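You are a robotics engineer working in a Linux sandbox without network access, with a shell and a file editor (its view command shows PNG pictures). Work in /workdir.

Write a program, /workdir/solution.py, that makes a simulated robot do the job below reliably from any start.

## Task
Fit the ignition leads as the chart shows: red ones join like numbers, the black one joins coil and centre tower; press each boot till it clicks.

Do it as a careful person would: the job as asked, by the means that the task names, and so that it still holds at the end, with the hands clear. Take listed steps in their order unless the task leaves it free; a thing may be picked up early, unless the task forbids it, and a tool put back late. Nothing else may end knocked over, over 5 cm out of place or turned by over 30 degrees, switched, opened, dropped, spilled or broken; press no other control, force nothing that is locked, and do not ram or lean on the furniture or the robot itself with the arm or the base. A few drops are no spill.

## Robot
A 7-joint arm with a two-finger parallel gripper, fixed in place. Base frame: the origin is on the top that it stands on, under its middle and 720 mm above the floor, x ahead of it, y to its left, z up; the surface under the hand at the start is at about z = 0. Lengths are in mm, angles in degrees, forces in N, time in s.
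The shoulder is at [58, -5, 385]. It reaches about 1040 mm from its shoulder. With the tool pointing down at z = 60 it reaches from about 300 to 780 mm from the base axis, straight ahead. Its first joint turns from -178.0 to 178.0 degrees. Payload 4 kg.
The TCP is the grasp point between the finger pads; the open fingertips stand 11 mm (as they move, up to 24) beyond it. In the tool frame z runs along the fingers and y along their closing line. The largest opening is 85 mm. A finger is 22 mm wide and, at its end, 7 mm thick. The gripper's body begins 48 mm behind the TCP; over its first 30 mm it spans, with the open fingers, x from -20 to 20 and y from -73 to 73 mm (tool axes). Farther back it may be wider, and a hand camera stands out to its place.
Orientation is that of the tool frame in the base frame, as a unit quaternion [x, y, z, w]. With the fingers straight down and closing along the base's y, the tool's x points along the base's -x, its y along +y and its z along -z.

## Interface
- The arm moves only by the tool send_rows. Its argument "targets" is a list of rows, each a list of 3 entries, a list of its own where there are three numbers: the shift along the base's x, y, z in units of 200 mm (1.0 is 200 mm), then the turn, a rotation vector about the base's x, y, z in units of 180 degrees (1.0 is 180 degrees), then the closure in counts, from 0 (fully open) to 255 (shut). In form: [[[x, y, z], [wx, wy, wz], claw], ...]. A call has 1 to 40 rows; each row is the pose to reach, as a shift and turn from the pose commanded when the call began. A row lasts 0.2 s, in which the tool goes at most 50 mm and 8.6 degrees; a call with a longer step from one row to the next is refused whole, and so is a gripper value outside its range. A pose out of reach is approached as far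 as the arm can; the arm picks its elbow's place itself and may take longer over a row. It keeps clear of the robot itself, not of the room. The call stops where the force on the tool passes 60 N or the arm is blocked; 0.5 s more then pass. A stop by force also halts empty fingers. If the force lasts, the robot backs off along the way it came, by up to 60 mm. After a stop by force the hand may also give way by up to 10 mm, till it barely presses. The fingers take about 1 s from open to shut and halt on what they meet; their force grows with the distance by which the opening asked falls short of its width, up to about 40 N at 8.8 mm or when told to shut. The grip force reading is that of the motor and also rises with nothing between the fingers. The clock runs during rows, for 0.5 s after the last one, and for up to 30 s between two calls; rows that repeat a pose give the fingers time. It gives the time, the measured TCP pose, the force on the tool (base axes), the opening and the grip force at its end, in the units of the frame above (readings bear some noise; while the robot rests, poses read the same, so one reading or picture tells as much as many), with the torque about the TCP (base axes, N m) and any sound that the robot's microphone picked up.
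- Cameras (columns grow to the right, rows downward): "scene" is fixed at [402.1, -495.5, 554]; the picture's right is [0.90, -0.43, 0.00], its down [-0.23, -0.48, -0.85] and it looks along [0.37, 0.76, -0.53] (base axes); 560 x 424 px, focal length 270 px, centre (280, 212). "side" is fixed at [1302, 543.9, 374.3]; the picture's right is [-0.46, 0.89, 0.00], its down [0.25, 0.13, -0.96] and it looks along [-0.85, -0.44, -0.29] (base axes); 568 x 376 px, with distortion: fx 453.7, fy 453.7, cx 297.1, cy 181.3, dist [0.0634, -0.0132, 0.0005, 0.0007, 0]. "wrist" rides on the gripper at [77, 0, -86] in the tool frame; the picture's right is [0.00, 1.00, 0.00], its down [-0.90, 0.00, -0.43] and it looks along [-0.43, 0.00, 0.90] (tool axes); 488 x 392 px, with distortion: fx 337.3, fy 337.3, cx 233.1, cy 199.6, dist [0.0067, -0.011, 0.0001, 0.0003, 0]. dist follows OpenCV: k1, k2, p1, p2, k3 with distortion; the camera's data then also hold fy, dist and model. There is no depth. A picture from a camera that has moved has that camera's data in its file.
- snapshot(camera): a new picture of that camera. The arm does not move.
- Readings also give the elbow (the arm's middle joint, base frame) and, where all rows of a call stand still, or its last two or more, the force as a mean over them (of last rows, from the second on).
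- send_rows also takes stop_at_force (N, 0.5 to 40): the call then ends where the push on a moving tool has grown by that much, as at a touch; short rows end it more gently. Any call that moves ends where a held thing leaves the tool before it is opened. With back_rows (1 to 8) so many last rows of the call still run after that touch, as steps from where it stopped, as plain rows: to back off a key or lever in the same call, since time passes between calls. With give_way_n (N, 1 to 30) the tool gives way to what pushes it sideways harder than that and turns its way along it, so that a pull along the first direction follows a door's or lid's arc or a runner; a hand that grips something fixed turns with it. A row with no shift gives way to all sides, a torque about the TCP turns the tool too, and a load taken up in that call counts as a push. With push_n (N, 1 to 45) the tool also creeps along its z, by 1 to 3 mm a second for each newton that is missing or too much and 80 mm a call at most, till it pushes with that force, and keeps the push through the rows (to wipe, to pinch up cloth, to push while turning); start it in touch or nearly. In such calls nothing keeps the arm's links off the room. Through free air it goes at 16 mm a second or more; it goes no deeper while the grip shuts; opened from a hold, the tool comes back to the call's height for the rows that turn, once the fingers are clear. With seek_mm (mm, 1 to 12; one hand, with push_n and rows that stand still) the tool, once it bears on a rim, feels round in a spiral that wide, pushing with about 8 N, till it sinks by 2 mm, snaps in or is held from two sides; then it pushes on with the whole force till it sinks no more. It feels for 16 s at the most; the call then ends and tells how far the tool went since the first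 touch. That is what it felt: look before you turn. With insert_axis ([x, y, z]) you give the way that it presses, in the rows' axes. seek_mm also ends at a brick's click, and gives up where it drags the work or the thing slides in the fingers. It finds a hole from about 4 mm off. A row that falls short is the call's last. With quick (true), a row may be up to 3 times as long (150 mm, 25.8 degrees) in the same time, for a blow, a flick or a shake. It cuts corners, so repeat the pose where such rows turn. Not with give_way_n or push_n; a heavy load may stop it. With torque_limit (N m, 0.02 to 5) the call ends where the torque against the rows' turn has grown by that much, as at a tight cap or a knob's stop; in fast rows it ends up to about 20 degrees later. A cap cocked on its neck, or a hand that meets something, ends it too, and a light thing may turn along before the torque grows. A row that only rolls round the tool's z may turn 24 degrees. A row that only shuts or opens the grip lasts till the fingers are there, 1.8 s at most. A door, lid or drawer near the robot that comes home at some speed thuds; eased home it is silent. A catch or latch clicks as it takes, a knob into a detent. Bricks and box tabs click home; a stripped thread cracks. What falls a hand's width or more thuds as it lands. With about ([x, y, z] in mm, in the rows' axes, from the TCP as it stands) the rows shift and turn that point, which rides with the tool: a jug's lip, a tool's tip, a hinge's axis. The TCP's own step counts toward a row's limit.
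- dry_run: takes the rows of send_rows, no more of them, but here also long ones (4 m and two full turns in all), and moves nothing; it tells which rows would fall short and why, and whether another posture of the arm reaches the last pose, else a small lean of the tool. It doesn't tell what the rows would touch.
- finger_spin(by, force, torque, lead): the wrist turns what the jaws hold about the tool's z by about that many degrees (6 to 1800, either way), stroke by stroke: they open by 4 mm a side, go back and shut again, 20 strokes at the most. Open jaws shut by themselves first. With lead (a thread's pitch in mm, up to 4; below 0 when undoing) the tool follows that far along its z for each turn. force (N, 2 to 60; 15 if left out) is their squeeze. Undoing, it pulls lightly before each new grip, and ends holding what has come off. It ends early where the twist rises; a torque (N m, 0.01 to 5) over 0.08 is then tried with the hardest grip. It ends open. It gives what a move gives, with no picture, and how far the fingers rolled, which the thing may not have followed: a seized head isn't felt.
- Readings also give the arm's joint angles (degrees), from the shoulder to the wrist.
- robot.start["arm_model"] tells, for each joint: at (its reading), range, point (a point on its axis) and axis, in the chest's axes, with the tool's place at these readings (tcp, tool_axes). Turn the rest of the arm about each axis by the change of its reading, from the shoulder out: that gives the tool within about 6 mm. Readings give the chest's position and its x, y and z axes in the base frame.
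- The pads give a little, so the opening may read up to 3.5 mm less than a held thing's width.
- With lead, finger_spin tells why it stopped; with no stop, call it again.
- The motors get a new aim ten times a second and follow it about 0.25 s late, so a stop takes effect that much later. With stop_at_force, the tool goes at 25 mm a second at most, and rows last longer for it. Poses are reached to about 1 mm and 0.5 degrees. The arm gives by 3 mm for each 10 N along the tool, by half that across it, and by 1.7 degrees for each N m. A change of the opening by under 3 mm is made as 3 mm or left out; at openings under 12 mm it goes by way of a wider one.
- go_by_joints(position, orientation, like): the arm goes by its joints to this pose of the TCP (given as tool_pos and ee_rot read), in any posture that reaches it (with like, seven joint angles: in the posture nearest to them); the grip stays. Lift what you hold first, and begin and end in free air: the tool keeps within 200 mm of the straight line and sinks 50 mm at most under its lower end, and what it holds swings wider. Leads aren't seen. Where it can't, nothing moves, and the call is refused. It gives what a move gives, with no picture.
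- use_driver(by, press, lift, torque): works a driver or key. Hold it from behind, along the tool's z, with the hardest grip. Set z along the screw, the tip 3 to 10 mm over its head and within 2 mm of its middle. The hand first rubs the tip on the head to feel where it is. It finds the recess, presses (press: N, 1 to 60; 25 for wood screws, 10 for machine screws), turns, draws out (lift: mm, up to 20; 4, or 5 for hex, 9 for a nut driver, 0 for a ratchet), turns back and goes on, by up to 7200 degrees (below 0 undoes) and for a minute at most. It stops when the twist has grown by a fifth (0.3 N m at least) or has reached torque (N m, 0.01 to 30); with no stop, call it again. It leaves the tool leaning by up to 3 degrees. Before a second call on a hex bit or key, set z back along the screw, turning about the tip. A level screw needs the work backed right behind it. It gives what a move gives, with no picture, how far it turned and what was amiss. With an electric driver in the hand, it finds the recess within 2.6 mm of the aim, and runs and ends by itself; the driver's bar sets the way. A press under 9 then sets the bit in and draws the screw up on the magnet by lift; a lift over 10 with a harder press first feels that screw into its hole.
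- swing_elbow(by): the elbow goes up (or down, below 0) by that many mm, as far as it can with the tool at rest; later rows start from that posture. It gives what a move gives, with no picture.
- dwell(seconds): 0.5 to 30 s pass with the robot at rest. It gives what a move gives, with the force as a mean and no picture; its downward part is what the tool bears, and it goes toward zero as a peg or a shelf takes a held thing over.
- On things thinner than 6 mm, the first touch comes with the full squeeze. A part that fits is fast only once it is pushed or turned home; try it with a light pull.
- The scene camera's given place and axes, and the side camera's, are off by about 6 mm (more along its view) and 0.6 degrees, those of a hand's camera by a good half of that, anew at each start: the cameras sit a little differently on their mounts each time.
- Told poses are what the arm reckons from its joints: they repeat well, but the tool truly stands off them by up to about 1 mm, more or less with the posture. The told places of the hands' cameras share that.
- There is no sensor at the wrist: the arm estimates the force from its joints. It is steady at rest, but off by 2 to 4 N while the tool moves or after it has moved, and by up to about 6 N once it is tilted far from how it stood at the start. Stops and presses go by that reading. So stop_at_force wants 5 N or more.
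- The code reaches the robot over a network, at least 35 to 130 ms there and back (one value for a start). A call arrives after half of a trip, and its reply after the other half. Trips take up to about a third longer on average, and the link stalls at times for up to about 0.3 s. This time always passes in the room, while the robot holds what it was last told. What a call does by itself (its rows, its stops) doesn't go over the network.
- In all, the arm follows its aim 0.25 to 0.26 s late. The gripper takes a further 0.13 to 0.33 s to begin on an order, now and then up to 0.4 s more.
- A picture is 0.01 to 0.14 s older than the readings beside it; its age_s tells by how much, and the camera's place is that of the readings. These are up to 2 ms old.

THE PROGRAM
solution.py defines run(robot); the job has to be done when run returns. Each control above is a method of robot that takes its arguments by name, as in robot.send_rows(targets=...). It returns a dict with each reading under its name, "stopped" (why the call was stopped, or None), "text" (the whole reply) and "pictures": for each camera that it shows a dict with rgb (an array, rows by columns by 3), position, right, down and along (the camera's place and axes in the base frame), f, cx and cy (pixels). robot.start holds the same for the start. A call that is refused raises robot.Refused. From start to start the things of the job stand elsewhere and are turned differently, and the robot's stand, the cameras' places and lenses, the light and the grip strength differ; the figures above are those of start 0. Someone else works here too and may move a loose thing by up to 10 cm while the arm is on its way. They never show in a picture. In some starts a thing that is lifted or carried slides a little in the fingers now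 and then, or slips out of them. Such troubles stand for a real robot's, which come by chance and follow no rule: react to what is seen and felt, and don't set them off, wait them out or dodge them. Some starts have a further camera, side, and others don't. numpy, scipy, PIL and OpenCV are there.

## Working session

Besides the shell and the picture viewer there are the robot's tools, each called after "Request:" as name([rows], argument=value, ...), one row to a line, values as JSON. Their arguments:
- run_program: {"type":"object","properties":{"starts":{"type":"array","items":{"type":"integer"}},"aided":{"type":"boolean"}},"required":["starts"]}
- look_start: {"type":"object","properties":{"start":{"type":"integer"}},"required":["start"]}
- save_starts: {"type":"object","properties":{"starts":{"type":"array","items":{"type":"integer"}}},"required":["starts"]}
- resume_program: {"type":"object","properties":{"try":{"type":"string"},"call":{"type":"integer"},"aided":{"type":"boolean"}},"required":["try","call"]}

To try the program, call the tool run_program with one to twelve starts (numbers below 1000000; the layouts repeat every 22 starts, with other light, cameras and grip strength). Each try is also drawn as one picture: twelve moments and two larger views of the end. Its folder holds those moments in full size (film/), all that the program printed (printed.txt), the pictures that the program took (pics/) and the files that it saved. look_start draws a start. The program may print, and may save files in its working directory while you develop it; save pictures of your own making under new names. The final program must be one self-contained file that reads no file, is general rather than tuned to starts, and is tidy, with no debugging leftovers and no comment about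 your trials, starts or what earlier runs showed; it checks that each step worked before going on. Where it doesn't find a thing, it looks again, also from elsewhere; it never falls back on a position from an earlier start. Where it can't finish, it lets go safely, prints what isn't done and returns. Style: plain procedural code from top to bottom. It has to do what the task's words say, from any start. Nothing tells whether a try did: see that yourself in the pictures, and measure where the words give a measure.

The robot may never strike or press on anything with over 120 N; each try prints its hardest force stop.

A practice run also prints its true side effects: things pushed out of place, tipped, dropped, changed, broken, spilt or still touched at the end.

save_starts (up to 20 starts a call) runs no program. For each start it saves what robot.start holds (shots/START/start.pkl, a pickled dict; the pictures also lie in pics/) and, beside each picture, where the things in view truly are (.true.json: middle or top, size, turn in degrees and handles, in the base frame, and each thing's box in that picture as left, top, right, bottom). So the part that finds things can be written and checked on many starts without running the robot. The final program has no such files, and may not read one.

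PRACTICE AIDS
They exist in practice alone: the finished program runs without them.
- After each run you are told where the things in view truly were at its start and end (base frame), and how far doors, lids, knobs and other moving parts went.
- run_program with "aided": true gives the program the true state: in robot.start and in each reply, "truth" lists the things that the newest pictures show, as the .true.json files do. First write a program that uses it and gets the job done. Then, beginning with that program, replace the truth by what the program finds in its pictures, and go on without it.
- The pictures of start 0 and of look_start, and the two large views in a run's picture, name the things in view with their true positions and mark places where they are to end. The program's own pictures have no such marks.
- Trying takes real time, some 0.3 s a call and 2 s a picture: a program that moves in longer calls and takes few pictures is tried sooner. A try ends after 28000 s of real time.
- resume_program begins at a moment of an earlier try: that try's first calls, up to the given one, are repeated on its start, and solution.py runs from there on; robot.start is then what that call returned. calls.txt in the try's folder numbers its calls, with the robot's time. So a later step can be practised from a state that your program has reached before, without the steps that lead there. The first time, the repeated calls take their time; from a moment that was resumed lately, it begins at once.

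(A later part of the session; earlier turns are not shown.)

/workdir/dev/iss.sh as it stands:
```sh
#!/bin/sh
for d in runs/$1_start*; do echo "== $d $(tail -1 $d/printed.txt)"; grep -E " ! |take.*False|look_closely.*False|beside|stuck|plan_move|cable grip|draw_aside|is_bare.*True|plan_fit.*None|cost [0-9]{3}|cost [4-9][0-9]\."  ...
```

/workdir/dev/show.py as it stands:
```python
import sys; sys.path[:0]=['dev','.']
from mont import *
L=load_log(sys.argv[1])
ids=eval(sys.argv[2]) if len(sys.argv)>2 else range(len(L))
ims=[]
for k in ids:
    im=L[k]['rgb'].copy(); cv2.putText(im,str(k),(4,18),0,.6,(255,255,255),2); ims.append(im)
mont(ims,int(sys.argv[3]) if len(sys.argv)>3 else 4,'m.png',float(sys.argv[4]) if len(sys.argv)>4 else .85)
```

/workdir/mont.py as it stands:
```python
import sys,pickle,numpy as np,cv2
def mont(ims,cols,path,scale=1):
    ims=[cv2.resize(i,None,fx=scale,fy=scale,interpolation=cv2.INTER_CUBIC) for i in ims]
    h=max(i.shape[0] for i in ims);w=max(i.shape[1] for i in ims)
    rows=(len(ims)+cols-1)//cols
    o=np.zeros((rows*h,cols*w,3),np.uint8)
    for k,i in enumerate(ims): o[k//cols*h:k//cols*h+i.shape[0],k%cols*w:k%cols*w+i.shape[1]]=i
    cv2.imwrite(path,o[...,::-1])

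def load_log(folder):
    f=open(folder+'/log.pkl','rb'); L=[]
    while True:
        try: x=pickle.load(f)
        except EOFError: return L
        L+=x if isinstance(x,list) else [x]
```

Request:
run_program(starts=[144,153,150,155,152,145,161,149,140,158,166,175], aided=true)

```text
start 144: the program ran to its end; ended at 1212 s after 774 calls; force stops 1, the hardest at 60 N; side effects: none; picture: runs/021_start144/film.png
truly, at the start (base frame, mm): red ignition lead middle [398.0, 131.0, 4.0]; red lead boot middle [649.0, 155.0, 8.0], turned -85.0 degrees; red lead boot middle [147.0, 109.0, 8.0], turned -88.0 degrees; red ignition lead middle [531.0, 63.0, 11.0]; red lead boot middle [776.0, 106.0, 8.0], turned 90.0 degrees; red lead boot middle [300.0, -32.0, 18.0], turned -64.0 degrees; red ignition lead middle [484.0, 79.0, 4.0]; red lead boot middle [736.0, 75.0, 8.0], turned -91.0 degrees; red lead boot middle [232.0, 83.0, 8.0], turned -91.0 degrees; red ignition lead middle [651.0, 2.0, 4.0]; red lead boot middle [901.0, -27.0, 8.0], turned -96.0 degrees; red lead boot middle [400.0, 28.0, 8.0], turned -95.0 degrees; black ignition lead middle [407.0, -38.0, 10.0]; black lead boot middle [562.0, -62.0, 16.0], turned 82.0 degrees; black lead boot middle [251.0, -19.0, 8.0], turned -97.0 degrees; lead chart middle [496.0, -307.0, 133.0], turned 173.0 degrees
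truly, at the end (base frame, mm): red ignition lead middle [544.0, -126.0, 235.0]; red lead boot middle [627.0, -106.0, 100.0], turned -62.0 degrees; red lead boot middle [453.0, -129.0, 119.0], turned -23.0 degrees; red ignition lead middle [577.0, -102.0, 169.0]; red lead boot middle [769.0, -107.0, 99.0], turned -14.0 degrees; red lead boot middle [452.0, -82.0, 119.0], turned -26.0 degrees; red ignition lead middle [563.0, -98.0, 224.0]; red lead boot middle [698.0, -106.0, 100.0], turned -165.0 degrees; red lead boot middle [409.0, -83.0, 120.0], turned 78.0 degrees; red ignition lead middle [483.0, -138.0, 235.0]; red lead boot middle [555.0, -107.0, 99.0], turned -76.0 degrees; red lead boot middle [406.0, -130.0, 119.0], turned 47.0 degrees; black ignition lead middle [362.0, -104.0, 210.0]; black lead boot middle [285.0, -105.0, 136.0], turned -52.0 degrees; black lead boot middle [430.0, -106.0, 127.0], turned 168.0 degrees
All five leads are fitted.
fitted 10 misses 7 time 1212.3

start 153: the program ran to its end; ended at 1345 s after 869 calls; force stops 2, the hardest at 171 N; side effects: none; picture: runs/021_start153/film.png
truly, at the start (base frame, mm): red ignition lead middle [484.0, 276.0, 9.0]; red lead boot middle [272.0, 141.0, 9.0], turned 125.0 degrees; red lead boot middle [711.0, 385.0, 8.0], turned -66.0 degrees; red ignition lead middle [452.0, 133.0, 4.0]; red lead boot middle [287.0, -58.0, 8.0], turned 139.0 degrees; red lead boot middle [624.0, 316.0, 8.0], turned 133.0 degrees; red ignition lead middle [519.0, 273.0, 4.0]; red lead boot middle [346.0, 90.0, 8.0], turned 132.0 degrees; red lead boot middle [692.0, 455.0, 8.0], turned 131.0 degrees; red ignition lead middle [367.0, 211.0, 4.0]; red lead boot middle [178.0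, 44.0, 8.0], turned 131.0 degrees; red lead boot middle [559.0, 375.0, 8.0], turned 130.0 degrees; black ignition lead middle [509.0, 365.0, 5.0]; black lead boot middle [393.0, 259.0, 8.0], turned 132.0 degrees; black lead boot middle [625.0, 470.0, 8.0], turned 132.0 degrees
truly, at the end (base frame, mm): red ignition lead middle [316.0, 341.0, 238.0]; red lead boot middle [260.0, 269.0, 99.0], turned 57.0 degrees; red lead boot middle [366.0, 407.0, 119.0], turned 74.0 degrees; red ignition lead middle [348.0, 359.0, 148.0]; red lead boot middle [445.0, 339.0, 21.0], turned -173.0 degrees; red lead boot middle [399.0, 440.0, 122.0], turned -111.0 degrees; red ignition lead middle [299.0, 336.0, 211.0]; red lead boot middle [210.0, 218.0, 100.0], turned 169.0 degrees; red lead boot middle [431.0, 406.0, 120.0], turned -102.0 degrees; red ignition lead middle [276.0, 282.0, 213.0]; red lead boot middle [159.0, 167.0, 100.0], turned -57.0 degrees; red lead boot middle [399.0, 375.0, 119.0], turned 178.0 degrees; black ignition lead middle [454.0, 457.0, 166.0]; black lead boot middle [502.0, 510.0, 135.0], turned -150.0 degrees; black lead boot middle [398.0, 407.0, 127.0], turned -29.0 degrees
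All five leads are fitted.
fitted 10 misses 8 time 1344.8

start 150: the program ran to its end; ended at 694 s after 456 calls; force stops 0; side effects: none; picture: runs/021_start150/film.png
truly, at the start (base frame, mm): red ignition lead middle [603.0, -102.0, 4.0]; red lead boot middle [783.0, -278.0, 8.0], turned -134.0 degrees; red lead boot middle [423.0, 74.0, 8.0], turned -134.0 degrees; red ignition lead middle [629.0, -193.0, 4.0]; red lead boot middle [812.0, -367.0, 8.0], turned -134.0 degrees; red lead boot middle [447.0, -20.0, 8.0], turned -134.0 degrees; red ignition lead middle [475.0, -158.0, 4.0]; red lead boot middle [636.0, -352.0, 8.0], turned -140.0 degrees; red lead boot middle [322.0, 42.0, 8.0], turned -143.0 degrees; red ignition lead middle [549.0, -216.0, 8.0]; red lead boot middle [738.0, -382.0, 8.0], turned -133.0 degrees; red lead boot middle [345.0, -71.0, 23.0], turned -110.0 degrees; black ignition lead middle [431.0, -162.0, 5.0]; black lead boot middle [546.0, -269.0, 8.0], turned -133.0 degrees; black lead boot middle [316.0, -55.0, 8.0], turned -133.0 degrees
truly, at the end (base frame, mm): red ignition lead middle [390.0, -292.0, 237.0]; red lead boot middle [458.0, -326.0, 100.0], turned -123.0 degrees; red lead boot middle [337.0, -238.0, 119.0], turned -17.0 degrees; red ignition lead middle [505.0, -363.0, 215.0]; red lead boot middle [611.0, -478.0, 99.0], turned -93.0 degrees; red lead boot middle [404.0, -238.0, 119.0], turned -21.0 degrees; red ignition lead middle [461.0, -323.0, 221.0]; red lead boot middle [560.0, -427.0, 99.0], turned -103.0 degrees; red lead boot middle [371.0, -205.0, 119.0], turned 19.0 degrees; red ignition lead middle [436.0, -332.0, 236.0]; red lead boot middle [509.0, -377.0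, 99.0], turned -111.0 degrees; red lead boot middle [370.0, -271.0, 119.0], turned -16.0 degrees; black ignition lead middle [317.0, -189.0, 210.0]; black lead boot middle [268.0, -135.0, 135.0], turned -105.0 degrees; black lead boot middle [370.0, -238.0, 127.0], turned 90.0 degrees
All five leads are fitted.
fitted 10 misses 1 time 694.4

start 155: the program ran to its end; ended at 770 s after 518 calls; force stops 0; side effects: none; picture: runs/021_start155/film.png
truly, at the start (base frame, mm): red ignition lead middle [556.0, -132.0, 4.0]; red lead boot middle [734.0, -310.0, 8.0], turned -135.0 degrees; red lead boot middle [378.0, 46.0, 8.0], turned -135.0 degrees; red ignition lead middle [592.0, -225.0, 4.0]; red lead boot middle [772.0, -401.0, 8.0], turned -134.0 degrees; red lead boot middle [411.0, -48.0, 8.0], turned -134.0 degrees; red ignition lead middle [463.0, -135.0, 4.0]; red lead boot middle [638.0, -317.0, 8.0], turned -136.0 degrees; red lead boot middle [288.0, 46.0, 8.0], turned -136.0 degrees; red ignition lead middle [526.0, -256.0, 4.0]; red lead boot middle [701.0, -436.0, 8.0], turned -136.0 degrees; red lead boot middle [350.0, -75.0, 8.0], turned -136.0 degrees; black ignition lead middle [368.0, -162.0, 5.0]; black lead boot middle [480.0, -273.0, 8.0], turned -135.0 degrees; black lead boot middle [257.0, -51.0, 8.0], turned -135.0 degrees; lead chart middle [261.0, -522.0, 133.0], turned 136.0 degrees
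truly, at the end (base frame, mm): red ignition lead middle [473.0, -398.0, 215.0]; red lead boot middle [576.0, -513.0, 99.0], turned -27.0 degrees; red lead boot middle [368.0, -273.0, 119.0], turned 78.0 degrees; red ignition lead middle [358.0, -324.0, 238.0]; red lead boot middle [423.0, -361.0, 99.0], turned -123.0 degrees; red lead boot middle [302.0, -273.0, 120.0], turned -15.0 degrees; red ignition lead middle [401.0, -366.0, 236.0]; red lead boot middle [474.0, -412.0, 99.0], turned -103.0 degrees; red lead boot middle [335.0, -306.0, 119.0], turned -28.0 degrees; red ignition lead middle [425.0, -358.0, 221.0]; red lead boot middle [524.0, -463.0, 99.0], turned -103.0 degrees; red lead boot middle [335.0, -240.0, 119.0], turned -12.0 degrees; black ignition lead middle [274.0, -225.0, 210.0]; black lead boot middle [334.0, -273.0, 129.0], turned -125.0 degrees; black lead boot middle [233.0, -170.0, 135.0], turned -112.0 degrees
All five leads are fitted.
fitted 10 misses 3 time 770.4

start 152: the program ran to its end; ended at 687 s after 454 calls; force stops 0; side effects: none; picture: runs/021_start152/film.png
truly, at the start (base frame, mm): red ignition lead middle [553.0, 19.0, -9.0]; red lead boot middle [739.0, -16.0, -137.0], turned -35.0 degrees; red lead boot middle [324.0, 94.0, 8.0], turned 66.0 degrees; red ignition lead middle [721.0, -224.0, 8.0]; red lead boot middle [885.0, -415.0, 8.0], turned -136.0 degrees; red lead boot middle [594.0, -11.0, 24.0], turned -146.0 degrees; red ignition lead middle [616.0, -99.0, 4.0]; red lead boot middle [811.0, -258.0, 8.0], turned -128.0 degrees; red lead boot middle [422.0, 62.0, 8.0], turned -130.0 degrees; red ignition lead middle [625.0, -227.0, 4.0]; red lead boot middle [804.0, -404.0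, 8.0], turned -135.0 degrees; red lead boot middle [446.0, -49.0, 8.0], turned -135.0 degrees; black ignition lead middle [459.0, -105.0, 5.0]; black lead boot middle [560.0, -225.0, 8.0], turned -140.0 degrees; black lead boot middle [358.0, 16.0, 8.0], turned -140.0 degrees
truly, at the end (base frame, mm): red ignition lead middle [437.0, -253.0, 237.0]; red lead boot middle [494.0, -290.0, 99.0], turned 141.0 degrees; red lead boot middle [373.0, -202.0, 119.0], turned -18.0 degrees; red ignition lead middle [545.0, -321.0, 216.0]; red lead boot middle [646.0, -443.0, 99.0], turned 164.0 degrees; red lead boot middle [439.0, -202.0, 119.0], turned -102.0 degrees; red ignition lead middle [479.0, -289.0, 236.0]; red lead boot middle [544.0, -341.0, 99.0], turned -103.0 degrees; red lead boot middle [406.0, -235.0, 119.0], turned -53.0 degrees; red ignition lead middle [503.0, -286.0, 221.0]; red lead boot middle [595.0, -392.0, 99.0], turned -27.0 degrees; red lead boot middle [406.0, -169.0, 119.0], turned 77.0 degrees; black ignition lead middle [355.0, -153.0, 210.0]; black lead boot middle [304.0, -100.0, 135.0], turned -35.0 degrees; black lead boot middle [405.0, -202.0, 127.0], turned 89.0 degrees
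All five leads are fitted.
fitted 10 misses 1 time 687.0

start 145: the program ran to its end; ended at 778 s after 499 calls; force stops 0; side effects: none; picture: runs/021_start145/film.png
truly, at the start (base frame, mm): red ignition lead middle [545.0, 243.0, 4.0]; red lead boot middle [797.0, 243.0, 8.0], turned -90.0 degrees; red lead boot middle [293.0, 244.0, 8.0], turned -90.0 degrees; red ignition lead middle [555.0, 203.0, 4.0]; red lead boot middle [807.0, 203.0, 8.0], turned -90.0 degrees; red lead boot middle [303.0, 203.0, 8.0], turned -90.0 degrees; red ignition lead middle [467.0, 173.0, 4.0]; red lead boot middle [720.0, 169.0, 8.0], turned -91.0 degrees; red lead boot middle [215.0, 176.0, 8.0], turned -91.0 degrees; red ignition lead middle [587.0, 151.0, 4.0]; red lead boot middle [839.0, 159.0, 8.0], turned -88.0 degrees; red lead boot middle [335.0, 143.0, 8.0], turned -88.0 degrees; black ignition lead middle [379.0, 118.0, 5.0]; black lead boot middle [536.0, 102.0, 8.0], turned -96.0 degrees; black lead boot middle [223.0, 133.0, 8.0], turned -96.0 degrees; lead chart middle [497.0, -204.0, 133.0], turned 177.0 degrees
truly, at the end (base frame, mm): red ignition lead middle [541.0, -27.0, 236.0]; red lead boot middle [626.0, -6.0, 99.0], turned -113.0 degrees; red lead boot middle [453.0, -29.0, 119.0], turned 51.0 degrees; red ignition lead middle [481.0, -29.0, 237.0]; red lead boot middle [554.0, -6.0, 99.0], turned -78.0 degrees; red lead boot middle [406.0, -30.0, 119.0], turned 29.0 degrees; red ignition lead middle [614.0, 0.0, 216.0]; red lead boot middle [770.0, -6.0, 99.0], turned -58.0 degrees; red lead boot middle [454.0, 17.0, 120.0], turned 56.0 degrees; red ignition lead middle [553.0, -2.0, 221.0]; red lead boot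 middle [698.0, -6.0, 99.0], turned -68.0 degrees; red lead boot middle [407.0, 17.0, 119.0], turned 69.0 degrees; black ignition lead middle [357.0, -13.0, 210.0]; black lead boot middle [430.0, -6.0, 127.0], turned -76.0 degrees; black lead boot middle [285.0, -6.0, 135.0], turned 150.0 degrees
All five leads are fitted.
fitted 10 misses 2 time 778.0

start 161: the program ran to its end; ended at 659 s after 436 calls; force stops 0; side effects: none; picture: runs/021_start161/film.png
truly, at the start (base frame, mm): red ignition lead middle [488.0, -59.0, 5.0]; red lead boot middle [665.0, -235.0, 8.0], turned 39.0 degrees; red lead boot middle [280.0, 81.0, 9.0], turned -119.0 degrees; red ignition lead middle [559.0, -205.0, 4.0]; red lead boot middle [721.0, -390.0, 8.0], turned -153.0 degrees; red lead boot middle [347.0, -75.0, 8.0], turned -113.0 degrees; red ignition lead middle [506.0, -150.0, 8.0]; red lead boot middle [658.0, -350.0, 8.0], turned -141.0 degrees; red lead boot middle [362.0, 57.0, 10.0], turned -153.0 degrees; red ignition lead middle [531.0, -274.0, 4.0]; red lead boot middle [715.0, -446.0, 8.0], turned -133.0 degrees; red lead boot middle [346.0, -103.0, 8.0], turned -133.0 degrees; black ignition lead middle [380.0, -182.0, 5.0]; black lead boot middle [494.0, -289.0, 8.0], turned -133.0 degrees; black lead boot middle [265.0, -75.0, 8.0], turned -133.0 degrees; lead chart middle [211.0, -458.0, 133.0], turned 138.0 degrees
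truly, at the end (base frame, mm): red ignition lead middle [468.0, -398.0, 215.0]; red lead boot middle [576.0, -513.0, 99.0], turned -138.0 degrees; red lead boot middle [368.0, -273.0, 119.0], turned 34.0 degrees; red ignition lead middle [426.0, -358.0, 221.0]; red lead boot middle [525.0, -462.0, 99.0], turned -103.0 degrees; red lead boot middle [335.0, -240.0, 119.0], turned 13.0 degrees; red ignition lead middle [354.0, -326.0, 236.0]; red lead boot middle [423.0, -361.0, 99.0], turned -122.0 degrees; red lead boot middle [302.0, -273.0, 119.0], turned -75.0 degrees; red ignition lead middle [397.0, -367.0, 236.0]; red lead boot middle [474.0, -412.0, 99.0], turned -113.0 degrees; red lead boot middle [334.0, -306.0, 119.0], turned -5.0 degrees; black ignition lead middle [280.0, -224.0, 209.0]; black lead boot middle [233.0, -170.0, 135.0], turned -95.0 degrees; black lead boot middle [335.0, -273.0, 127.0], turned 70.0 degrees
All five leads are fitted.
fitted 10 misses 0 time 658.9

start 149: the program ran to its end; ended at 659 s after 429 calls; force stops 0; side effects: none; picture: runs/021_start149/film.png
truly, at the start (base frame, mm): red ignition lead middle [448.0, -118.0, 4.0]; red lead boot middle [608.0, -312.0, 8.0], turned -139.0 degrees; red lead boot middle [305.0, 89.0, 8.0], turned -148.0 degrees; red ignition lead middle [655.0, -201.0, 7.0]; red lead boot middle [855.0, -354.0, 8.0], turned -130.0 degrees; red lead boot middle [452.0, -52.0, 10.0], turned -136.0 degrees; red ignition lead middle [536.0, -99.0, 4.0]; red lead boot middle [720.0, -269.0, 8.0], turned -126.0 degrees; red lead boot middle [372.0, 92.0, 8.0], turned -141.0 degrees; red ignition lead middle [552.0, -173.0, 6.0]; red lead boot middle [729.0, -352.0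, 9.0], turned -140.0 degrees; red lead boot middle [375.0, 7.0, 9.0], turned 44.0 degrees; black ignition lead middle [388.0, -102.0, 5.0]; black lead boot middle [502.0, -211.0, 8.0], turned -134.0 degrees; black lead boot middle [275.0, 7.0, 8.0], turned -134.0 degrees
truly, at the end (base frame, mm): red ignition lead middle [392.0, -290.0, 237.0]; red lead boot middle [458.0, -325.0, 99.0], turned -112.0 degrees; red lead boot middle [337.0, -238.0, 119.0], turned -50.0 degrees; red ignition lead middle [461.0, -321.0, 221.0]; red lead boot middle [560.0, -427.0, 99.0], turned -101.0 degrees; red lead boot middle [370.0, -205.0, 119.0], turned -21.0 degrees; red ignition lead middle [504.0, -362.0, 215.0]; red lead boot middle [611.0, -478.0, 99.0], turned -93.0 degrees; red lead boot middle [403.0, -238.0, 120.0], turned -9.0 degrees; red ignition lead middle [441.0, -329.0, 236.0]; red lead boot middle [509.0, -376.0, 99.0], turned -23.0 degrees; red lead boot middle [370.0, -271.0, 119.0], turned -127.0 degrees; black ignition lead middle [317.0, -190.0, 210.0]; black lead boot middle [370.0, -238.0, 127.0], turned -100.0 degrees; black lead boot middle [268.0, -135.0, 135.0], turned 111.0 degrees
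All five leads are fitted.
fitted 10 misses 0 time 659.2

start 140: the program ran to its end; ended at 702 s after 435 calls; force stops 0; side effects: none; picture: runs/021_start140/film.png
truly, at the start (base frame, mm): red ignition lead middle [512.0, -160.0, 4.0]; red lead boot middle [695.0, -332.0, 8.0], turned -133.0 degrees; red lead boot middle [328.0, 12.0, 8.0], turned -133.0 degrees; red ignition lead middle [582.0, -277.0, 4.0]; red lead boot middle [761.0, -455.0, 8.0], turned -135.0 degrees; red lead boot middle [403.0, -100.0, 8.0], turned -135.0 degrees; red ignition lead middle [392.0, -160.0, 4.0]; red lead boot middle [572.0, -337.0, 8.0], turned -134.0 degrees; red lead boot middle [212.0, 17.0, 8.0], turned -135.0 degrees; red ignition lead middle [504.0, -287.0, 4.0]; red lead boot middle [684.0, -463.0, 8.0], turned -134.0 degrees; red lead boot middle [324.0, -111.0, 8.0], turned -134.0 degrees; black ignition lead middle [359.0, -235.0, 5.0]; black lead boot middle [469.0, -347.0, 8.0], turned -136.0 degrees; black lead boot middle [250.0, -122.0, 8.0], turned -136.0 degrees; lead chart middle [191.0, -534.0, 133.0], turned 137.0 degrees
truly, at the end (base frame, mm): red ignition lead middle [322.0, -360.0, 237.0]; red lead boot middle [387.0, -396.0, 99.0], turned -122.0 degrees; red lead boot middle [267.0, -308.0, 119.0], turned -38.0 degrees; red ignition lead middle [367.0, -401.0, 237.0]; red lead boot middle [438.0, -447.0, 99.0], turned 158.0 degrees; red lead boot middle [300.0, -341.0, 119.0], turned 83.0 degrees; red ignition lead middle [388.0, -393.0, 221.0]; red lead boot middle [489.0, -498.0, 99.0], turned -125.0 degrees; red lead boot middle [299.0, -276.0, 119.0], turned -8.0 degrees; red ignition lead middle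 [433.0, -433.0, 216.0]; red lead boot middle [540.0, -549.0, 99.0], turned 131.0 degrees; red lead boot middle [332.0, -308.0, 119.0], turned 109.0 degrees; black ignition lead middle [246.0, -261.0, 210.0]; black lead boot middle [299.0, -308.0, 127.0], turned -99.0 degrees; black lead boot middle [198.0, -206.0, 135.0], turned 78.0 degrees
All five leads are fitted.
fitted 10 misses 0 time 702.0

start 158: the program ran to its end; ended at 754 s after 482 calls; force stops 0; side effects: none; picture: runs/021_start158/film.png
truly, at the start (base frame, mm): red ignition lead middle [578.0, -83.0, 4.0]; red lead boot middle [761.0, -256.0, 8.0], turned -133.0 degrees; red lead boot middle [395.0, 90.0, 8.0], turned -133.0 degrees; red ignition lead middle [658.0, -289.0, 5.0]; red lead boot middle [805.0, -491.0, 9.0], turned -134.0 degrees; red lead boot middle [537.0, -69.0, 9.0], turned -150.0 degrees; red ignition lead middle [535.0, -144.0, 7.0]; red lead boot middle [731.0, -298.0, 9.0], turned -126.0 degrees; red lead boot middle [374.0, 48.0, 8.0], turned -147.0 degrees; red ignition lead middle [570.0, -271.0, 4.0]; red lead boot middle [736.0, -460.0, 8.0], turned -139.0 degrees; red lead boot middle [403.0, -81.0, 8.0], turned -139.0 degrees; black ignition lead middle [391.0, -110.0, 5.0]; black lead boot middle [493.0, -229.0, 8.0], turned -139.0 degrees; black lead boot middle [289.0, 10.0, 8.0], turned -139.0 degrees
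truly, at the end (base frame, mm): red ignition lead middle [395.0, -293.0, 238.0]; red lead boot middle [458.0, -325.0, 99.0], turned -113.0 degrees; red lead boot middle [337.0, -238.0, 119.0], turned 59.0 degrees; red ignition lead middle [507.0, -364.0, 216.0]; red lead boot middle [611.0, -478.0, 99.0], turned -92.0 degrees; red lead boot middle [403.0, -238.0, 119.0], turned 113.0 degrees; red ignition lead middle [465.0, -323.0, 221.0]; red lead boot middle [560.0, -427.0, 99.0], turned -58.0 degrees; red lead boot middle [371.0, -205.0, 119.0], turned 78.0 degrees; red ignition lead middle [437.0, -329.0, 236.0]; red lead boot middle [509.0, -376.0, 99.0], turned -112.0 degrees; red lead boot middle [370.0, -271.0, 119.0], turned -21.0 degrees; black ignition lead middle [310.0, -189.0, 209.0]; black lead boot middle [268.0, -135.0, 135.0], turned -96.0 degrees; black lead boot middle [370.0, -238.0, 127.0], turned 68.0 degrees
All five leads are fitted.
fitted 10 misses 2 time 754.4

start 166: the program ran to its end; ended at 1083 s after 651 calls; force stops 0; side effects: none; picture: runs/021_start166/film.png
truly, at the start (base frame, mm): red ignition lead middle [398.0, 131.0, 4.0]; red lead boot middle [649.0, 155.0, 8.0], turned -85.0 degrees; red lead boot middle [147.0, 109.0, 8.0], turned -88.0 degrees; red ignition lead middle [531.0, 63.0, 11.0]; red lead boot middle [776.0, 106.0, 8.0], turned 90.0 degrees; red lead boot middle [300.0, -32.0, 18.0], turned -64.0 degrees; red ignition lead middle [484.0, 79.0, 4.0]; red lead boot middle [736.0, 75.0, 8.0], turned -91.0 degrees; red lead boot middle [232.0, 83.0, 8.0], turned -91.0 degrees; red ignition lead middle [651.0, 2.0, 4.0]; red lead boot middle [901.0, -27.0, 8.0], turned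 -96.0 degrees; red lead boot middle [400.0, 28.0, 8.0], turned -95.0 degrees; black ignition lead middle [407.0, -38.0, 10.0]; black lead boot middle [562.0, -62.0, 16.0], turned 82.0 degrees; black lead boot middle [251.0, -19.0, 8.0], turned -97.0 degrees
truly, at the end (base frame, mm): red ignition lead middle [561.0, -105.0, 218.0]; red lead boot middle [698.0, -106.0, 99.0], turned -68.0 degrees; red lead boot middle [407.0, -83.0, 120.0], turned 61.0 degrees; red ignition lead middle [606.0, -103.0, 216.0]; red lead boot middle [769.0, -106.0, 100.0], turned -150.0 degrees; red lead boot middle [454.0, -83.0, 119.0], turned 158.0 degrees; red ignition lead middle [540.0, -129.0, 236.0]; red lead boot middle [626.0, -106.0, 99.0], turned -76.0 degrees; red lead boot middle [453.0, -130.0, 119.0], turned 38.0 degrees; red ignition lead middle [484.0, -132.0, 237.0]; red lead boot middle [554.0, -106.0, 99.0], turned -78.0 degrees; red lead boot middle [406.0, -129.0, 119.0], turned 95.0 degrees; black ignition lead middle [361.0, -109.0, 210.0]; black lead boot middle [285.0, -105.0, 135.0], turned -72.0 degrees; black lead boot middle [430.0, -108.0, 127.0], turned 143.0 degrees
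All five leads are fitted.
fitted 10 misses 8 time 1083.3

start 175: the program ran to its end; ended at 987 s after 614 calls; force stops 0; side effects: none; picture: runs/021_start175/film.png
truly, at the start (base frame, mm): red ignition lead middle [484.0, 276.0, 9.0]; red lead boot middle [272.0, 141.0, 9.0], turned 125.0 degrees; red lead boot middle [711.0, 385.0, 8.0], turned -66.0 degrees; red ignition lead middle [452.0, 133.0, 4.0]; red lead boot middle [287.0, -58.0, 8.0], turned 139.0 degrees; red lead boot middle [624.0, 316.0, 8.0], turned 133.0 degrees; red ignition lead middle [519.0, 273.0, 4.0]; red lead boot middle [346.0, 90.0, 8.0], turned 132.0 degrees; red lead boot middle [692.0, 455.0, 8.0], turned 131.0 degrees; red ignition lead middle [367.0, 211.0, 4.0]; red lead boot middle [178.0, 44.0, 8.0], turned 131.0 degrees; red lead boot middle [559.0, 375.0, 8.0], turned 130.0 degrees; black ignition lead middle [509.0, 365.0, 5.0]; black lead boot middle [393.0, 259.0, 8.0], turned 132.0 degrees; black lead boot middle [625.0, 470.0, 8.0], turned 132.0 degrees
truly, at the end (base frame, mm): red ignition lead middle [316.0, 313.0, 223.0]; red lead boot middle [209.0, 218.0, 100.0], turned -23.0 degrees; red lead boot middle [431.0, 407.0, 119.0], turned 75.0 degrees; red ignition lead middle [345.0, 386.0, 237.0]; red lead boot middle [310.0, 320.0, 99.0], turned 138.0 degrees; red lead boot middle [399.0, 441.0, 119.0], turned -110.0 degrees; red ignition lead middle [275.0, 273.0, 215.0]; red lead boot middle [158.0, 167.0, 99.0], turned 167.0 degrees; red lead boot middle [399.0, 375.0, 119.0], turned -94.0 degrees; red ignition lead middle [305.0, 345.0, 236.0]; red lead boot middle [260.0, 269.0, 100.0], turned 158.0 degrees; red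 lead boot middle [365.0, 407.0, 119.0], turned -132.0 degrees; black ignition lead middle [447.0, 462.0, 210.0]; black lead boot middle [501.0, 510.0, 135.0], turned -168.0 degrees; black lead boot middle [399.0, 408.0, 127.0], turned -22.0 degrees
All five leads are fitted.
fitted 10 misses 6 time 987.4
```

```bash
cd /workdir; grep -vE "^        |joint 4 at|read_scene|   above|put_back" runs/021_start153/dev.txt | sed 's/; the commanded pose.*got//; s/the force on the tool changed by as much as was asked/FORCE/; s/, cpu [0-9.]*//; s/; the commanded pose is now the measured one//' | cut -c1-215
```

```text
  26.3 calibrate [pic 6] True [398.9 409.5   0. ] 45.15 [-3.7 -1.4 -2.4  0.9  2.3  4. ]
  39.5 plan_fit [pic 10] plug 4 mouth [-302.  -94.    8.] slant 45 roll -0 depth 6.5 open 30 head 80 trail -35 e00 long 0 grasp 0.5 cost 2.1
  57.4 look_closely [pic 13] True score 0.73 moved [ 0.1 -1.6  0. ] open 30 err [ 0.7  0.8 -0.5] tilt 90 true 89
  66.5 take [pic 13] False w 21.2 miss [ 0.2 -1.   0.5] held [ 9.5  0.  33.1] 44.8
  87.2 plan_fit [pic 17] plug 4 mouth [-433. -252.    8.] slant 45 roll -0 depth 6.5 open 30 head 70 trail -42 e00 long 0 grasp 1.7 cost 11.5
 106.3 look_closely [pic 20] True score 0.93 moved [ 0.2 -1.2  0. ] open 30 err [1.3 0.7 0.5] tilt 90 true 90
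 111.0 take [pic 20] True w 16.3 miss [-0.3  0.7 -0.1] held [ 9.4 -0.  33.9] 45.1
 129.8 press [pic 21] home 3.3:0,0,0 6.7:0,-3,1 9.0:0,-4,5 12.3:0,-3,6 13.9:0,-4,12 18.3:0,-1,10*
 149.6 plan_fit [pic 25] tower 4 mouth [ 157. -253.    7.] slant 45 roll -35 depth 6.5 open 30 head 50 trail -171 e00 long 0 grasp 0.9 cost 8.0
 167.3 look_closely [pic 28] True score 0.84 moved [ 0.4 -0.9  0.8] open 30 err [0.1 1.  1.8] tilt 51 true 51
 172.1 take [pic 28] True w 16.8 miss [-0.6 -0.6 -0.6] held [ 9.7  0.  34.5] 45.0
 173.5   ! stopped in row 5: the held thing left the tool [] [-0.2 -0.1 -2.8] [  -8.2   72.1  -54.1   82.9 -112.6  -23.8   76.7] [ 136.2 -250.1  109.3]
 204.4 plan_fit [pic 32] tower 4 mouth [ 183. -246.    8.] slant 45 roll -20 depth 6.5 open 26 head 50 trail -171 e00 long 0 grasp 10.8 cost 23.8
 220.8 look_closely [pic 35] True score 0.80 moved [ 0.3 -0.3 -0.4] open 30 err [0.1 1.5 0.8] tilt 56 true 56
 226.4 take [pic 35] True w 18.0 miss [ 0.7 -0.1 -0. ] held [ 8.5  0.  34.2] 44.8
 243.5 press [pic 36] home 3.4:0,0,1 7.0:-1,-1,5 8.9:0,-1,7 12.6:-1,-3,8 13.8:-2,-4,14 18.1:-1,-3,14*
 261.7 plan_fit [pic 40] plug 3 mouth [-302.  -90.    8.] slant 45 roll -0 depth 6.5 open 30 head 80 trail -30 e00 long 0 grasp -0.5 cost -0.5
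 278.1 look_closely [pic 43] True score 0.72 moved [-0.  -1.5  0. ] open 30 err [ 0.7  0.8 -0.5] tilt 90 true 89
 286.9 take [pic 43] True w 18.9 miss [-0.3 -0.  -0.3] held [10.5 -0.  33.9] 44.9
 306.0 press [pic 44] home 3.5:0,0,0 7.1:0,1,3 10.5:-1,0,4 12.3:0,-1,11 13.4:-1,-2,16 18.1:0,0,15*
 325.6 plan_fit [pic 48] tower 3 mouth [ 120. -206.    8.] slant 35 roll -19 depth 6.5 open 30 head 50 trail -172 e00 long 0 grasp 1.2 cost 20.4
 341.6 look_closely [pic 51] True score 0.89 moved [ 0.1 -0.7 -0.2] open 30 err [-0.4  1.7  0.2] tilt 51 true 51
 346.4 take [pic 51] True w 17.2 miss [-0.4 -0.1 -0.6] held [13.2  0.  32.1] 35.1
 365.2 press [pic 52] home 2.7:0,0,0 5.3:0,-2,2 8.7:0,-3,4 12.1:0,-2,4 13.5:-1,-4,9 14.9:-1,-4,14 18.7:0,-3,15*
 383.4 plan_fit [pic 56] centre tower mouth [ 229. -118.    8.] slant 25 roll -12 depth 4.5 open 30 head 70 trail -165 e10 long 0 grasp 24.8 cost 40.8
 399.9 plan_fit [pic 59] centre tower mouth [ 229. -118.    8.] slant 45 roll 0 depth 6.5 open 30 head 80 trail -165 e01 long 0 grasp 21.8 cost 25.2
 414.0 look_closely [pic 61] True score 0.90 moved [-0.6 -0.5 -0. ] open 30 err [-0.9  2.1  0.5] tilt 90 true 90
 420.8 take [pic 61] True w 16.8 miss [ 0.2 -0.4  0. ] held [ 9.2  0.  33.8] 45.3
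 432.9   ! None ['heard: thud'] [ 0.2 -0.7 -2.8] [  2.9  57.3 -27.1  86.8 -25.1  54.2 -58.4] [-13.7 -76.6 170.4]
 444.5 press [pic 62] home 3.1:2,0,0 6.3:2,-1,1 8.5:1,-3,4 12.3:0,-2,5 13.1:0,-3,10 14.5:0,-2,16 18.4:0,-2,16*
 462.2 plan_fit [pic 66] coil mouth [-231.  -12.   93.] slant 35 roll 31 depth 6.5 open 30 head 80 trail 180 e00 long 0 grasp 1.7 cost 6.4
 477.4 look_closely [pic 69] True score 0.87 moved [-0.8 -0.1 -1.4] open 26 err [0.5 0.7 0.2] tilt 43 true 43
 483.6 take [pic 69] True w 16.8 miss [ 0.7 -0.1 -0.8] held [11.9 -0.  32.4] 35.4
 501.6 press [pic 70] home 2.7:0,1,2 5.7:0,0,5 8.7:0,-2,7 12.0:-1,-2,6 13.2:-2,-2,10 14.0:-2,-3,13 18.6:-1,-2,14*
 522.0 plan_fit [pic 74] plug 2 mouth [-287. -186.    8.] slant 45 roll -0 depth 6.5 open 30 head 100 trail -18 e00 long 0 grasp 0.0 cost 0.3
 538.1 look_closely [pic 77] True score 0.94 moved [ 0.  -1.4 -0. ] open 30 err [1.1 0.5 0.5] tilt 90 true 90
 542.9 take [pic 77] True w 16.8 miss [-0.8  0.1  0.1] held [ 9.7 -0.  33.9] 45.4
 564.7 press [pic 78] home 3.1:0,0,0 6.6:0,-2,1 9.2:0,-3,4 12.5:0,-3,5 14.1:1,-2,12 19.1:0,-1,10*
 582.6 is_bare [pic 82] plug 2 None
 582.6 plan_fit [pic 82] tower 2 mouth [  90. -121.    7.] slant 45 roll 0 depth 6.5 open 30 head 100 trail 175 e00 long 0 grasp 0.0 cost 0.8
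 595.4 look_closely [pic 85] True score 0.95 moved [-0.4 -0.2 -0.5] open 30 err [0.3 2.1 0.1] tilt 52 true 52
 600.3 take [pic 85] True w 16.8 miss [ 0.3 -0.7 -1.1] held [ 9.   0.  34.8] 45.3
 611.2 press [pic 86] beside -6.2:-1,-2,11
 615.7 press [pic 87] beside -5.9:-3,-2,13
 626.0 press [pic 88] home 2.1:0,-2,4 4.5:0,-3,6 8.1:0,-3,7 9.3:0,-5,12 10.3:-1,-5,16 14.3:0,-3,16*
 646.7 is_bare [pic 92] plug 2 None
 646.7 plan_fit [pic 92] plug 1 mouth [-252. -103.    8.] slant 15 roll 24 depth 6.5 open 30 head 80 trail -5 e00 long 0 grasp 4.4 cost 15.5
 660.9 look_closely [pic 95] True score 0.90 moved [ 0.2 -0.6 -0. ] open 30 err [ 0.8  1.1 -0.4] tilt 80 true 80
 665.6 take [pic 95] True w 18.0 miss [-0.3 -0.5 -0.2] held [21.2  0.  25.9] 14.7
 683.6 press [pic 96] home 3.5:0,1,-1 7.2:-1,1,0 9.7:-2,-1,3 13.0:-2,-1,4 14.6:0,-1,9 20.1:0,0,8*
 702.9 is_bare [pic 100] plug 2 None
 702.9 is_bare [pic 100] plug 1 None
 702.9 plan_fit [pic 100] tower 1 mouth [ 76. -11.  66.] slant 35 roll 0 depth 6.5 open 30 head 100 trail 175 e00 long 0 grasp 5.7 cost 16.8
 716.4 look_closely [pic 103] True score 0.66 moved [ 2.  -0.6 -0.6] open 30 err [-1.  1. -0.] tilt 56 true 52
 719.7   ! stopped in row 5: FORCE [] [ 0.  -0.4  5.3] [ 57.5  57.8  13.9  71.4 -10.2  51.7 -19.4] [ 71.9 -10.  106.6]
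 719.7 take [pic 103] False w 33.2 miss [  7.9   1.2 -10. ] held [21.2  0.  25.9] 14.7
 722.2   ! stopped in row 6: the held thing left the tool [] [ 1.3  1.1 -1.1] [ 58.2  50.   14.6  68.3  -8.4  62.7 -20.7] [ 69.3  -4.9 202.4]
 736.0 is_bare [pic 107] plug 2 None
 736.0 is_bare [pic 107] plug 1 None
 736.0 plan_fit [pic 107] tower 1 mouth [ 73. -12.  67.] slant 55 roll -14 depth 6.5 open 30 head 100 trail 175 e00 long 0 grasp 23.2 cost 24.9
 747.4 plan_fit [pic 110] None
 747.4 plan_move [pic 110] cost 9.8 red grip [-63.  18. 171.] z [-0.3  0.7 -0.6] end [-106. -148.  185.] tail [36.  7. 82.]
 759.1   cable grip w 5.6 [pic 111]
 766.2   ! stopped in row 3: FORCE [] [ 0.8 -0.6 -8.2] [ -3.9  43.1 -43.6 101.6 -22.   56.7  35.8] [-104.5   14.2  290.3]
 770.0 move_lead [pic 111] 
 781.3 is_bare [pic 115] centre tower None
 781.3 is_bare [pic 115] plug 2 None
 781.3 is_bare [pic 115] plug 1 None
 781.3 plan_fit [pic 115] tower 1 mouth [21. 80.  4.] slant 55 roll -21 depth 4.5 open 30 head 60 trail 175 e00 long 0 grasp 1085.9 cost 1748.8
 794.1 plan_fit [pic 118] tower 1 mouth [21. 77.  6.] slant 45 roll -13 depth 4.5 open 30 head 80 trail 175 e00 long 0 grasp 740.3 cost 1437.7
 794.1 plan_move [pic 118] cost 13.8 red grip [-86.  12. 149.] z [-0.  -0.4 -0.9] end [-153. -171.  162.] tail [-1. 61. 48.]
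 807.5   cable grip w 5.6 [pic 119]
 814.0   ! stopped in row 3: FORCE [] [ 3.8  1.  -7.7] [ 64.6  23.3 -12.4 121.9  59.3  43.1 -57.8] [-112.3    2.7  254.8]
 818.6   ! stopped in row 4: the force on the tool passed its limit at 84 N (the readings are from after the stop) [] [ 6.2  0.9 -9.6] [ 68.7  24.2 -12.4 121.9  60.6  50.  -62.7] [-121.5   -2.6  263.9]
 818.6 move_lead [pic 119] 
 820.8   ! None ['heard: pop, pop'] [ 0.   1.5 -6.7] [ 49.5  11.1 -10.8 110.8  30.7  50.8 -49.9] [-109.1  -60.6  350.4]
 823.5   ! None ['heard: thud, thud'] [ 1.4  1.1 -1.7] [ 29.   21.5   4.1  76.9  -1.9  80.3 -69.5] [ -80.6 -198.9  420.8]
 831.5 is_bare [pic 123] plug 3 True
 831.5 is_bare [pic 123] centre tower None
 831.5 is_bare [pic 123] plug 2 None
 831.5 is_bare [pic 123] plug 1 None
 831.5 is_bare [pic 123] plug 4 True
 831.5 plan_fit [pic 123] plug 4 mouth [ -57. -337.  -33.] slant 45 roll 0 depth 6.5 open 30 head 60 trail 8 e00 long 0 grasp 0.0 cost 4.2
 843.8 look_closely [pic 126] True score 0.86 moved [ 0.5 -1.8  0.8] open 30 err [0.9 1.2 1.3] tilt 45 true 45
 848.4 take [pic 126] True w 16.8 miss [-0.3 -0.9  0.1] held [ 9.5  0.  33.8] 44.9
 867.5 press [pic 127] home 2.1:0,1,1 5.8:-1,0,4 8.5:-2,-2,7 11.6:-1,0,6 13.1:-1,-2,12 17.9:-1,0,11*
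 885.9 is_bare [pic 131] plug 3 True
 885.9 is_bare [pic 131] centre tower None
 885.9 is_bare [pic 131] plug 2 None
 885.9 is_bare [pic 131] plug 1 None
 885.9 plan_fit [pic 131] plug 3 mouth [ -89. -312.    6.] slant 45 roll 16 depth 6.5 open 30 head 80 trail 7 e00 long 0 grasp 0.2 cost 0.6
 898.0 look_closely [pic 134] True score 0.86 moved [ 0.3 -0.8 -0.1] open 30 err [0.7 1.9 7.6] tilt 40 true 41
 902.8 take [pic 134] True w 17.7 miss [ 0.5 -0.3 -0.1] held [ 8.5  0.  34.2] 45.3
 918.7 press [pic 135] home 0.5:0,-4,2 3.9:-1,-6,4 6.6:0,-6,7 8.2:1,-6,14 9.5:0,-6,20 14.3:0,-5,19*
 939.0 is_bare [pic 139] plug 2 None
 939.0 is_bare [pic 139] plug 1 None
 939.0 plan_fit [pic 139] None
 951.5 plan_fit [pic 142] tower 1 mouth [-99.  30. 293.] slant 55 roll 28 depth 6.5 open 30 head 70 trail 175 e00 long 0 grasp 11.5 cost 20.5
 966.7 look_closely [pic 145] False score 0.55 moved [0. 0. 0.] open 30 err [-48.7 -53.9 196. ] tilt 29 true 1
 981.7 is_bare [pic 149] plug 2 None
 981.7 is_bare [pic 149] plug 1 None
 981.7 plan_fit [pic 149] None
 992.3 plan_fit [pic 152] None
 992.3 plan_move [pic 152] cost 11.8 red grip [-106.   15.  178.] z [-0.5  0.4 -0.8] end [-169. -157.  190.] tail [-6. 66. 39.]
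1005.1   cable grip w 5.6 [pic 153]
1008.8   ! stopped in row 5: FORCE [] [ 1.  -0.3 -6.8] [ 19.1  42.8 -30.6  92.5  -3.8  66.1   6.7] [-122.6   12.   233.8]
1013.0   ! stopped in row 6: the arm was blocked ['heard: pop'] [ -2.5  -1.1 -18.1] [ 19.1  49.1 -28.4  79.6  -3.5  83.    6.7] [-115.5  -20.3  248.6]
1013.0 move_lead [pic 153] 
1014.8   ! stopped in row 7: the arm was blocked [] [ -3.3  -0.7 -14.4] [ 23.9  46.3 -19.4  78.2  -2.8  87.7 -15.5] [-126.2  -53.4  258.2]
1017.5   ! None ['heard: pop, thud, thud, thud'] [-1.4 -1.2 -2.4] [ 26.7  21.7   1.2  76.3  -1.2  80.5 -69.7] [ -79.  -200.6  422.8]
1025.4 is_bare [pic 157] plug 2 None
1025.4 is_bare [pic 157] plug 1 None
1025.4 is_bare [pic 157] plug 4 True
1025.4 is_bare [pic 157] tower 3 True
1025.4 plan_fit [pic 157] plug 4 mouth [-185.  -78.    3.] slant 45 roll 9 depth 6.5 open 30 head 100 trail 8 e00 long 0 grasp 0.1 cost 0.3
1038.4 look_closely [pic 160] True score 0.88 moved [ 0.5 -1.   0.7] open 30 err [0.5 0.8 0.8] tilt 24 true 24
1043.1 take [pic 160] True w 17.2 miss [-0.3 -0.5 -0.4] held [ 9.4  0.  34.1] 45.1
1059.5 press [pic 161] home 0.0:0,0,0 3.8:-1,-1,2 6.5:-2,-4,5 11.3:-1,-3,3 12.9:-1,-3,8 14.5:-2,-2,13 19.9:0,-1,10*
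1080.0 is_bare [pic 165] plug 2 None
1080.0 is_bare [pic 165] plug 1 None
1080.0 is_bare [pic 165] tower 3 True
1080.0 plan_fit [pic 165] None
1093.4 plan_fit [pic 168] tower 3 mouth [14. 87. 59.] slant 15 roll -6 depth 4.5 open 30 head 40 trail -172 e00 long 0 grasp 5918.9 cost 7433.9
1093.4 plan_move [pic 168] cost 11.6 red grip [ 13.  57. 247.] z [-0.1 -0.1 -1. ] end [ -37. -139.  258.] tail [16. 82. 55.]
1108.7   cable grip w 6.0 [pic 169]
1135.9 move_lead [pic 169] 
1148.1 is_bare [pic 173] plug 2 None
1148.1 is_bare [pic 173] coil None
1148.1 is_bare [pic 173] plug 1 None
1148.1 is_bare [pic 173] tower 3 True
1148.1 plan_fit [pic 173] tower 3 mouth [ 67. -43.  11.] slant 45 roll -6 depth 6.5 open 30 head 40 trail -172 e00 long 0 grasp 6.8 cost 33.8
1160.9 plan_fit [pic 176] tower 3 mouth [ 67. -43.  11.] slant 45 roll -4 depth 6.5 open 30 head 40 trail -172 e00 long 0 grasp 4.0 cost 33.3
1176.0 look_closely [pic 179] True score 0.72 moved [ 1.7 -2.2  0.5] open 30 err [0.9 0.7 1.7] tilt 9 true 10
1180.6 take [pic 179] True w 17.7 miss [ 0.3 -0.  -0.4] held [ 9.   0.  34.2] 44.7
1200.4 press [pic 180] home 2.6:1,0,0 6.0:0,0,1 8.1:0,-2,4 11.5:0,-4,4 12.9:0,-3,9 14.2:0,-5,14 18.1:0,-3,12*
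1207.0   ! None ['heard: pop'] [  1.5  12.4 -15.5] [-31.3  63.7 -77.2 135.2 -68.5 -21.3 -40.1] [-105.1  -54.1  224.4]
1208.8   ! stopped in row 1: the force on the tool passed its limit at 171 N (the readings are from after the stop) ['heard: pop, thud, thud'] [ 3.4  1.3 -1.2] [-35.1  38.4 -66.7 131.2 -90.    1.  -21.6] [ -85.2 -11
1212.6   ! None ['heard: thud, thud'] [ 2.3  0.  -1.4] [ 26.   25.3  -5.9  76.4   4.1  82.9 -77.9] [ -85.9 -178.9  394. ]
1221.3 is_bare [pic 184] plug 3 True
1221.3 is_bare [pic 184] tower 4 None
1221.3 is_bare [pic 184] coil None
1221.3 is_bare [pic 184] plug 4 None
1221.3 plan_fit [pic 184] plug 3 mouth [-292.  -46.   14.] slant 45 roll 22 depth 6.5 open 30 head 90 trail 7 e00 long 0 grasp 2.8 cost 8.1
1234.3 look_closely [pic 187] True score 0.85 moved [ 0.9 -3.  -0.6] open 30 err [0.7 0.3 0.7] tilt 32 true 32
1237.8   ! stopped in row 3: FORCE [] [ 0.7 -4.   9.7] [ 20.2  57.7   3.8 123.2 -41.7  34.3 -49.4] [-291.7  -60.1   35.1]
1239.2   ! stopped in row 1: the held thing left the tool [] [ 1.5 -1.7  3.8] [ 20.3  57.5   4.3 123.  -41.2  35.1 -49.7] [-292.2  -61.8   37.2]
1239.2 take [pic 187] True w 17.7 miss [10.6  2.4  6.9] held [-1.2 -0.  24.3] 46.2
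1257.0 press [pic 188] home 5.2:0,-3,3 9.0:0,-4,4 10.2:0,-3,11 15.3:1,-4,9*
1276.8 is_bare [pic 192] plug 2 None
1276.8 is_bare [pic 192] plug 1 None
1276.8 plan_fit [pic 192] tower 1 mouth [ -18. -160.    8.] slant 35 roll -11 depth 6.5 open 30 head 70 trail 175 e00 long 0 grasp 1.1 cost 1.7
1288.3 plan_fit [pic 195] tower 1 mouth [ -18. -160.    8.] slant 35 roll 0 depth 6.5 open 30 head 100 trail 175 e00 long 0 grasp 1.0 cost 1.2
1302.9 look_closely [pic 198] True score 0.95 moved [-0.2  0.1  0.6] open 30 err [-0.2  2.7 -0.1] tilt 71 true 71
1307.6 take [pic 198] True w 17.7 miss [-0.3  0.3  0.4] held [13.  -0.  31.1] 34.9
1324.9 press [pic 199] home 2.9:0,-1,0 5.6:0,-3,3 8.9:-1,-4,5 12.2:-1,-4,6 13.3:-2,-4,10 18.1:0,-3,11*
1343.1 is_bare [pic 202] tower 4 None
1343.1 is_bare [pic 202] plug 4 None
```

```bash
cd /workdir; sed -n '/^ 646.7/,/^ 747/p' runs/021_start153/dev.txt | grep -E "^        |read_scene" | cut -c1-200; python dev/show.py runs/021_start153 "[90,92,95,96,97,98,99,100,101,103,111,119]" 4 0.8
```

```text
 646.7 read_scene [pic 92, cpu 2.2] scene 11 high 3140
        red 76  0.96 [-252. -103.    8.] z-0.17 |  0.70 [144. -43.  15.] z-0.83
 702.9 read_scene [pic 100, cpu 1.0] scene 12 high 2915
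        red -298 plug 1 0.80 [-340.   -0.   75.] z-1.00 |  0.70 [ 76. -11.  66.] z-0.68
 736.0 read_scene [pic 107, cpu 1.2] scene 13 high 3049
        red -259 plug 1 0.80 [-340.   -0.   75.] z-1.00 |  0.48 [ 73. -12.  67.] z-0.96
 747.4 read_scene [pic 110, cpu 1.9] scene 14 high 3450
```

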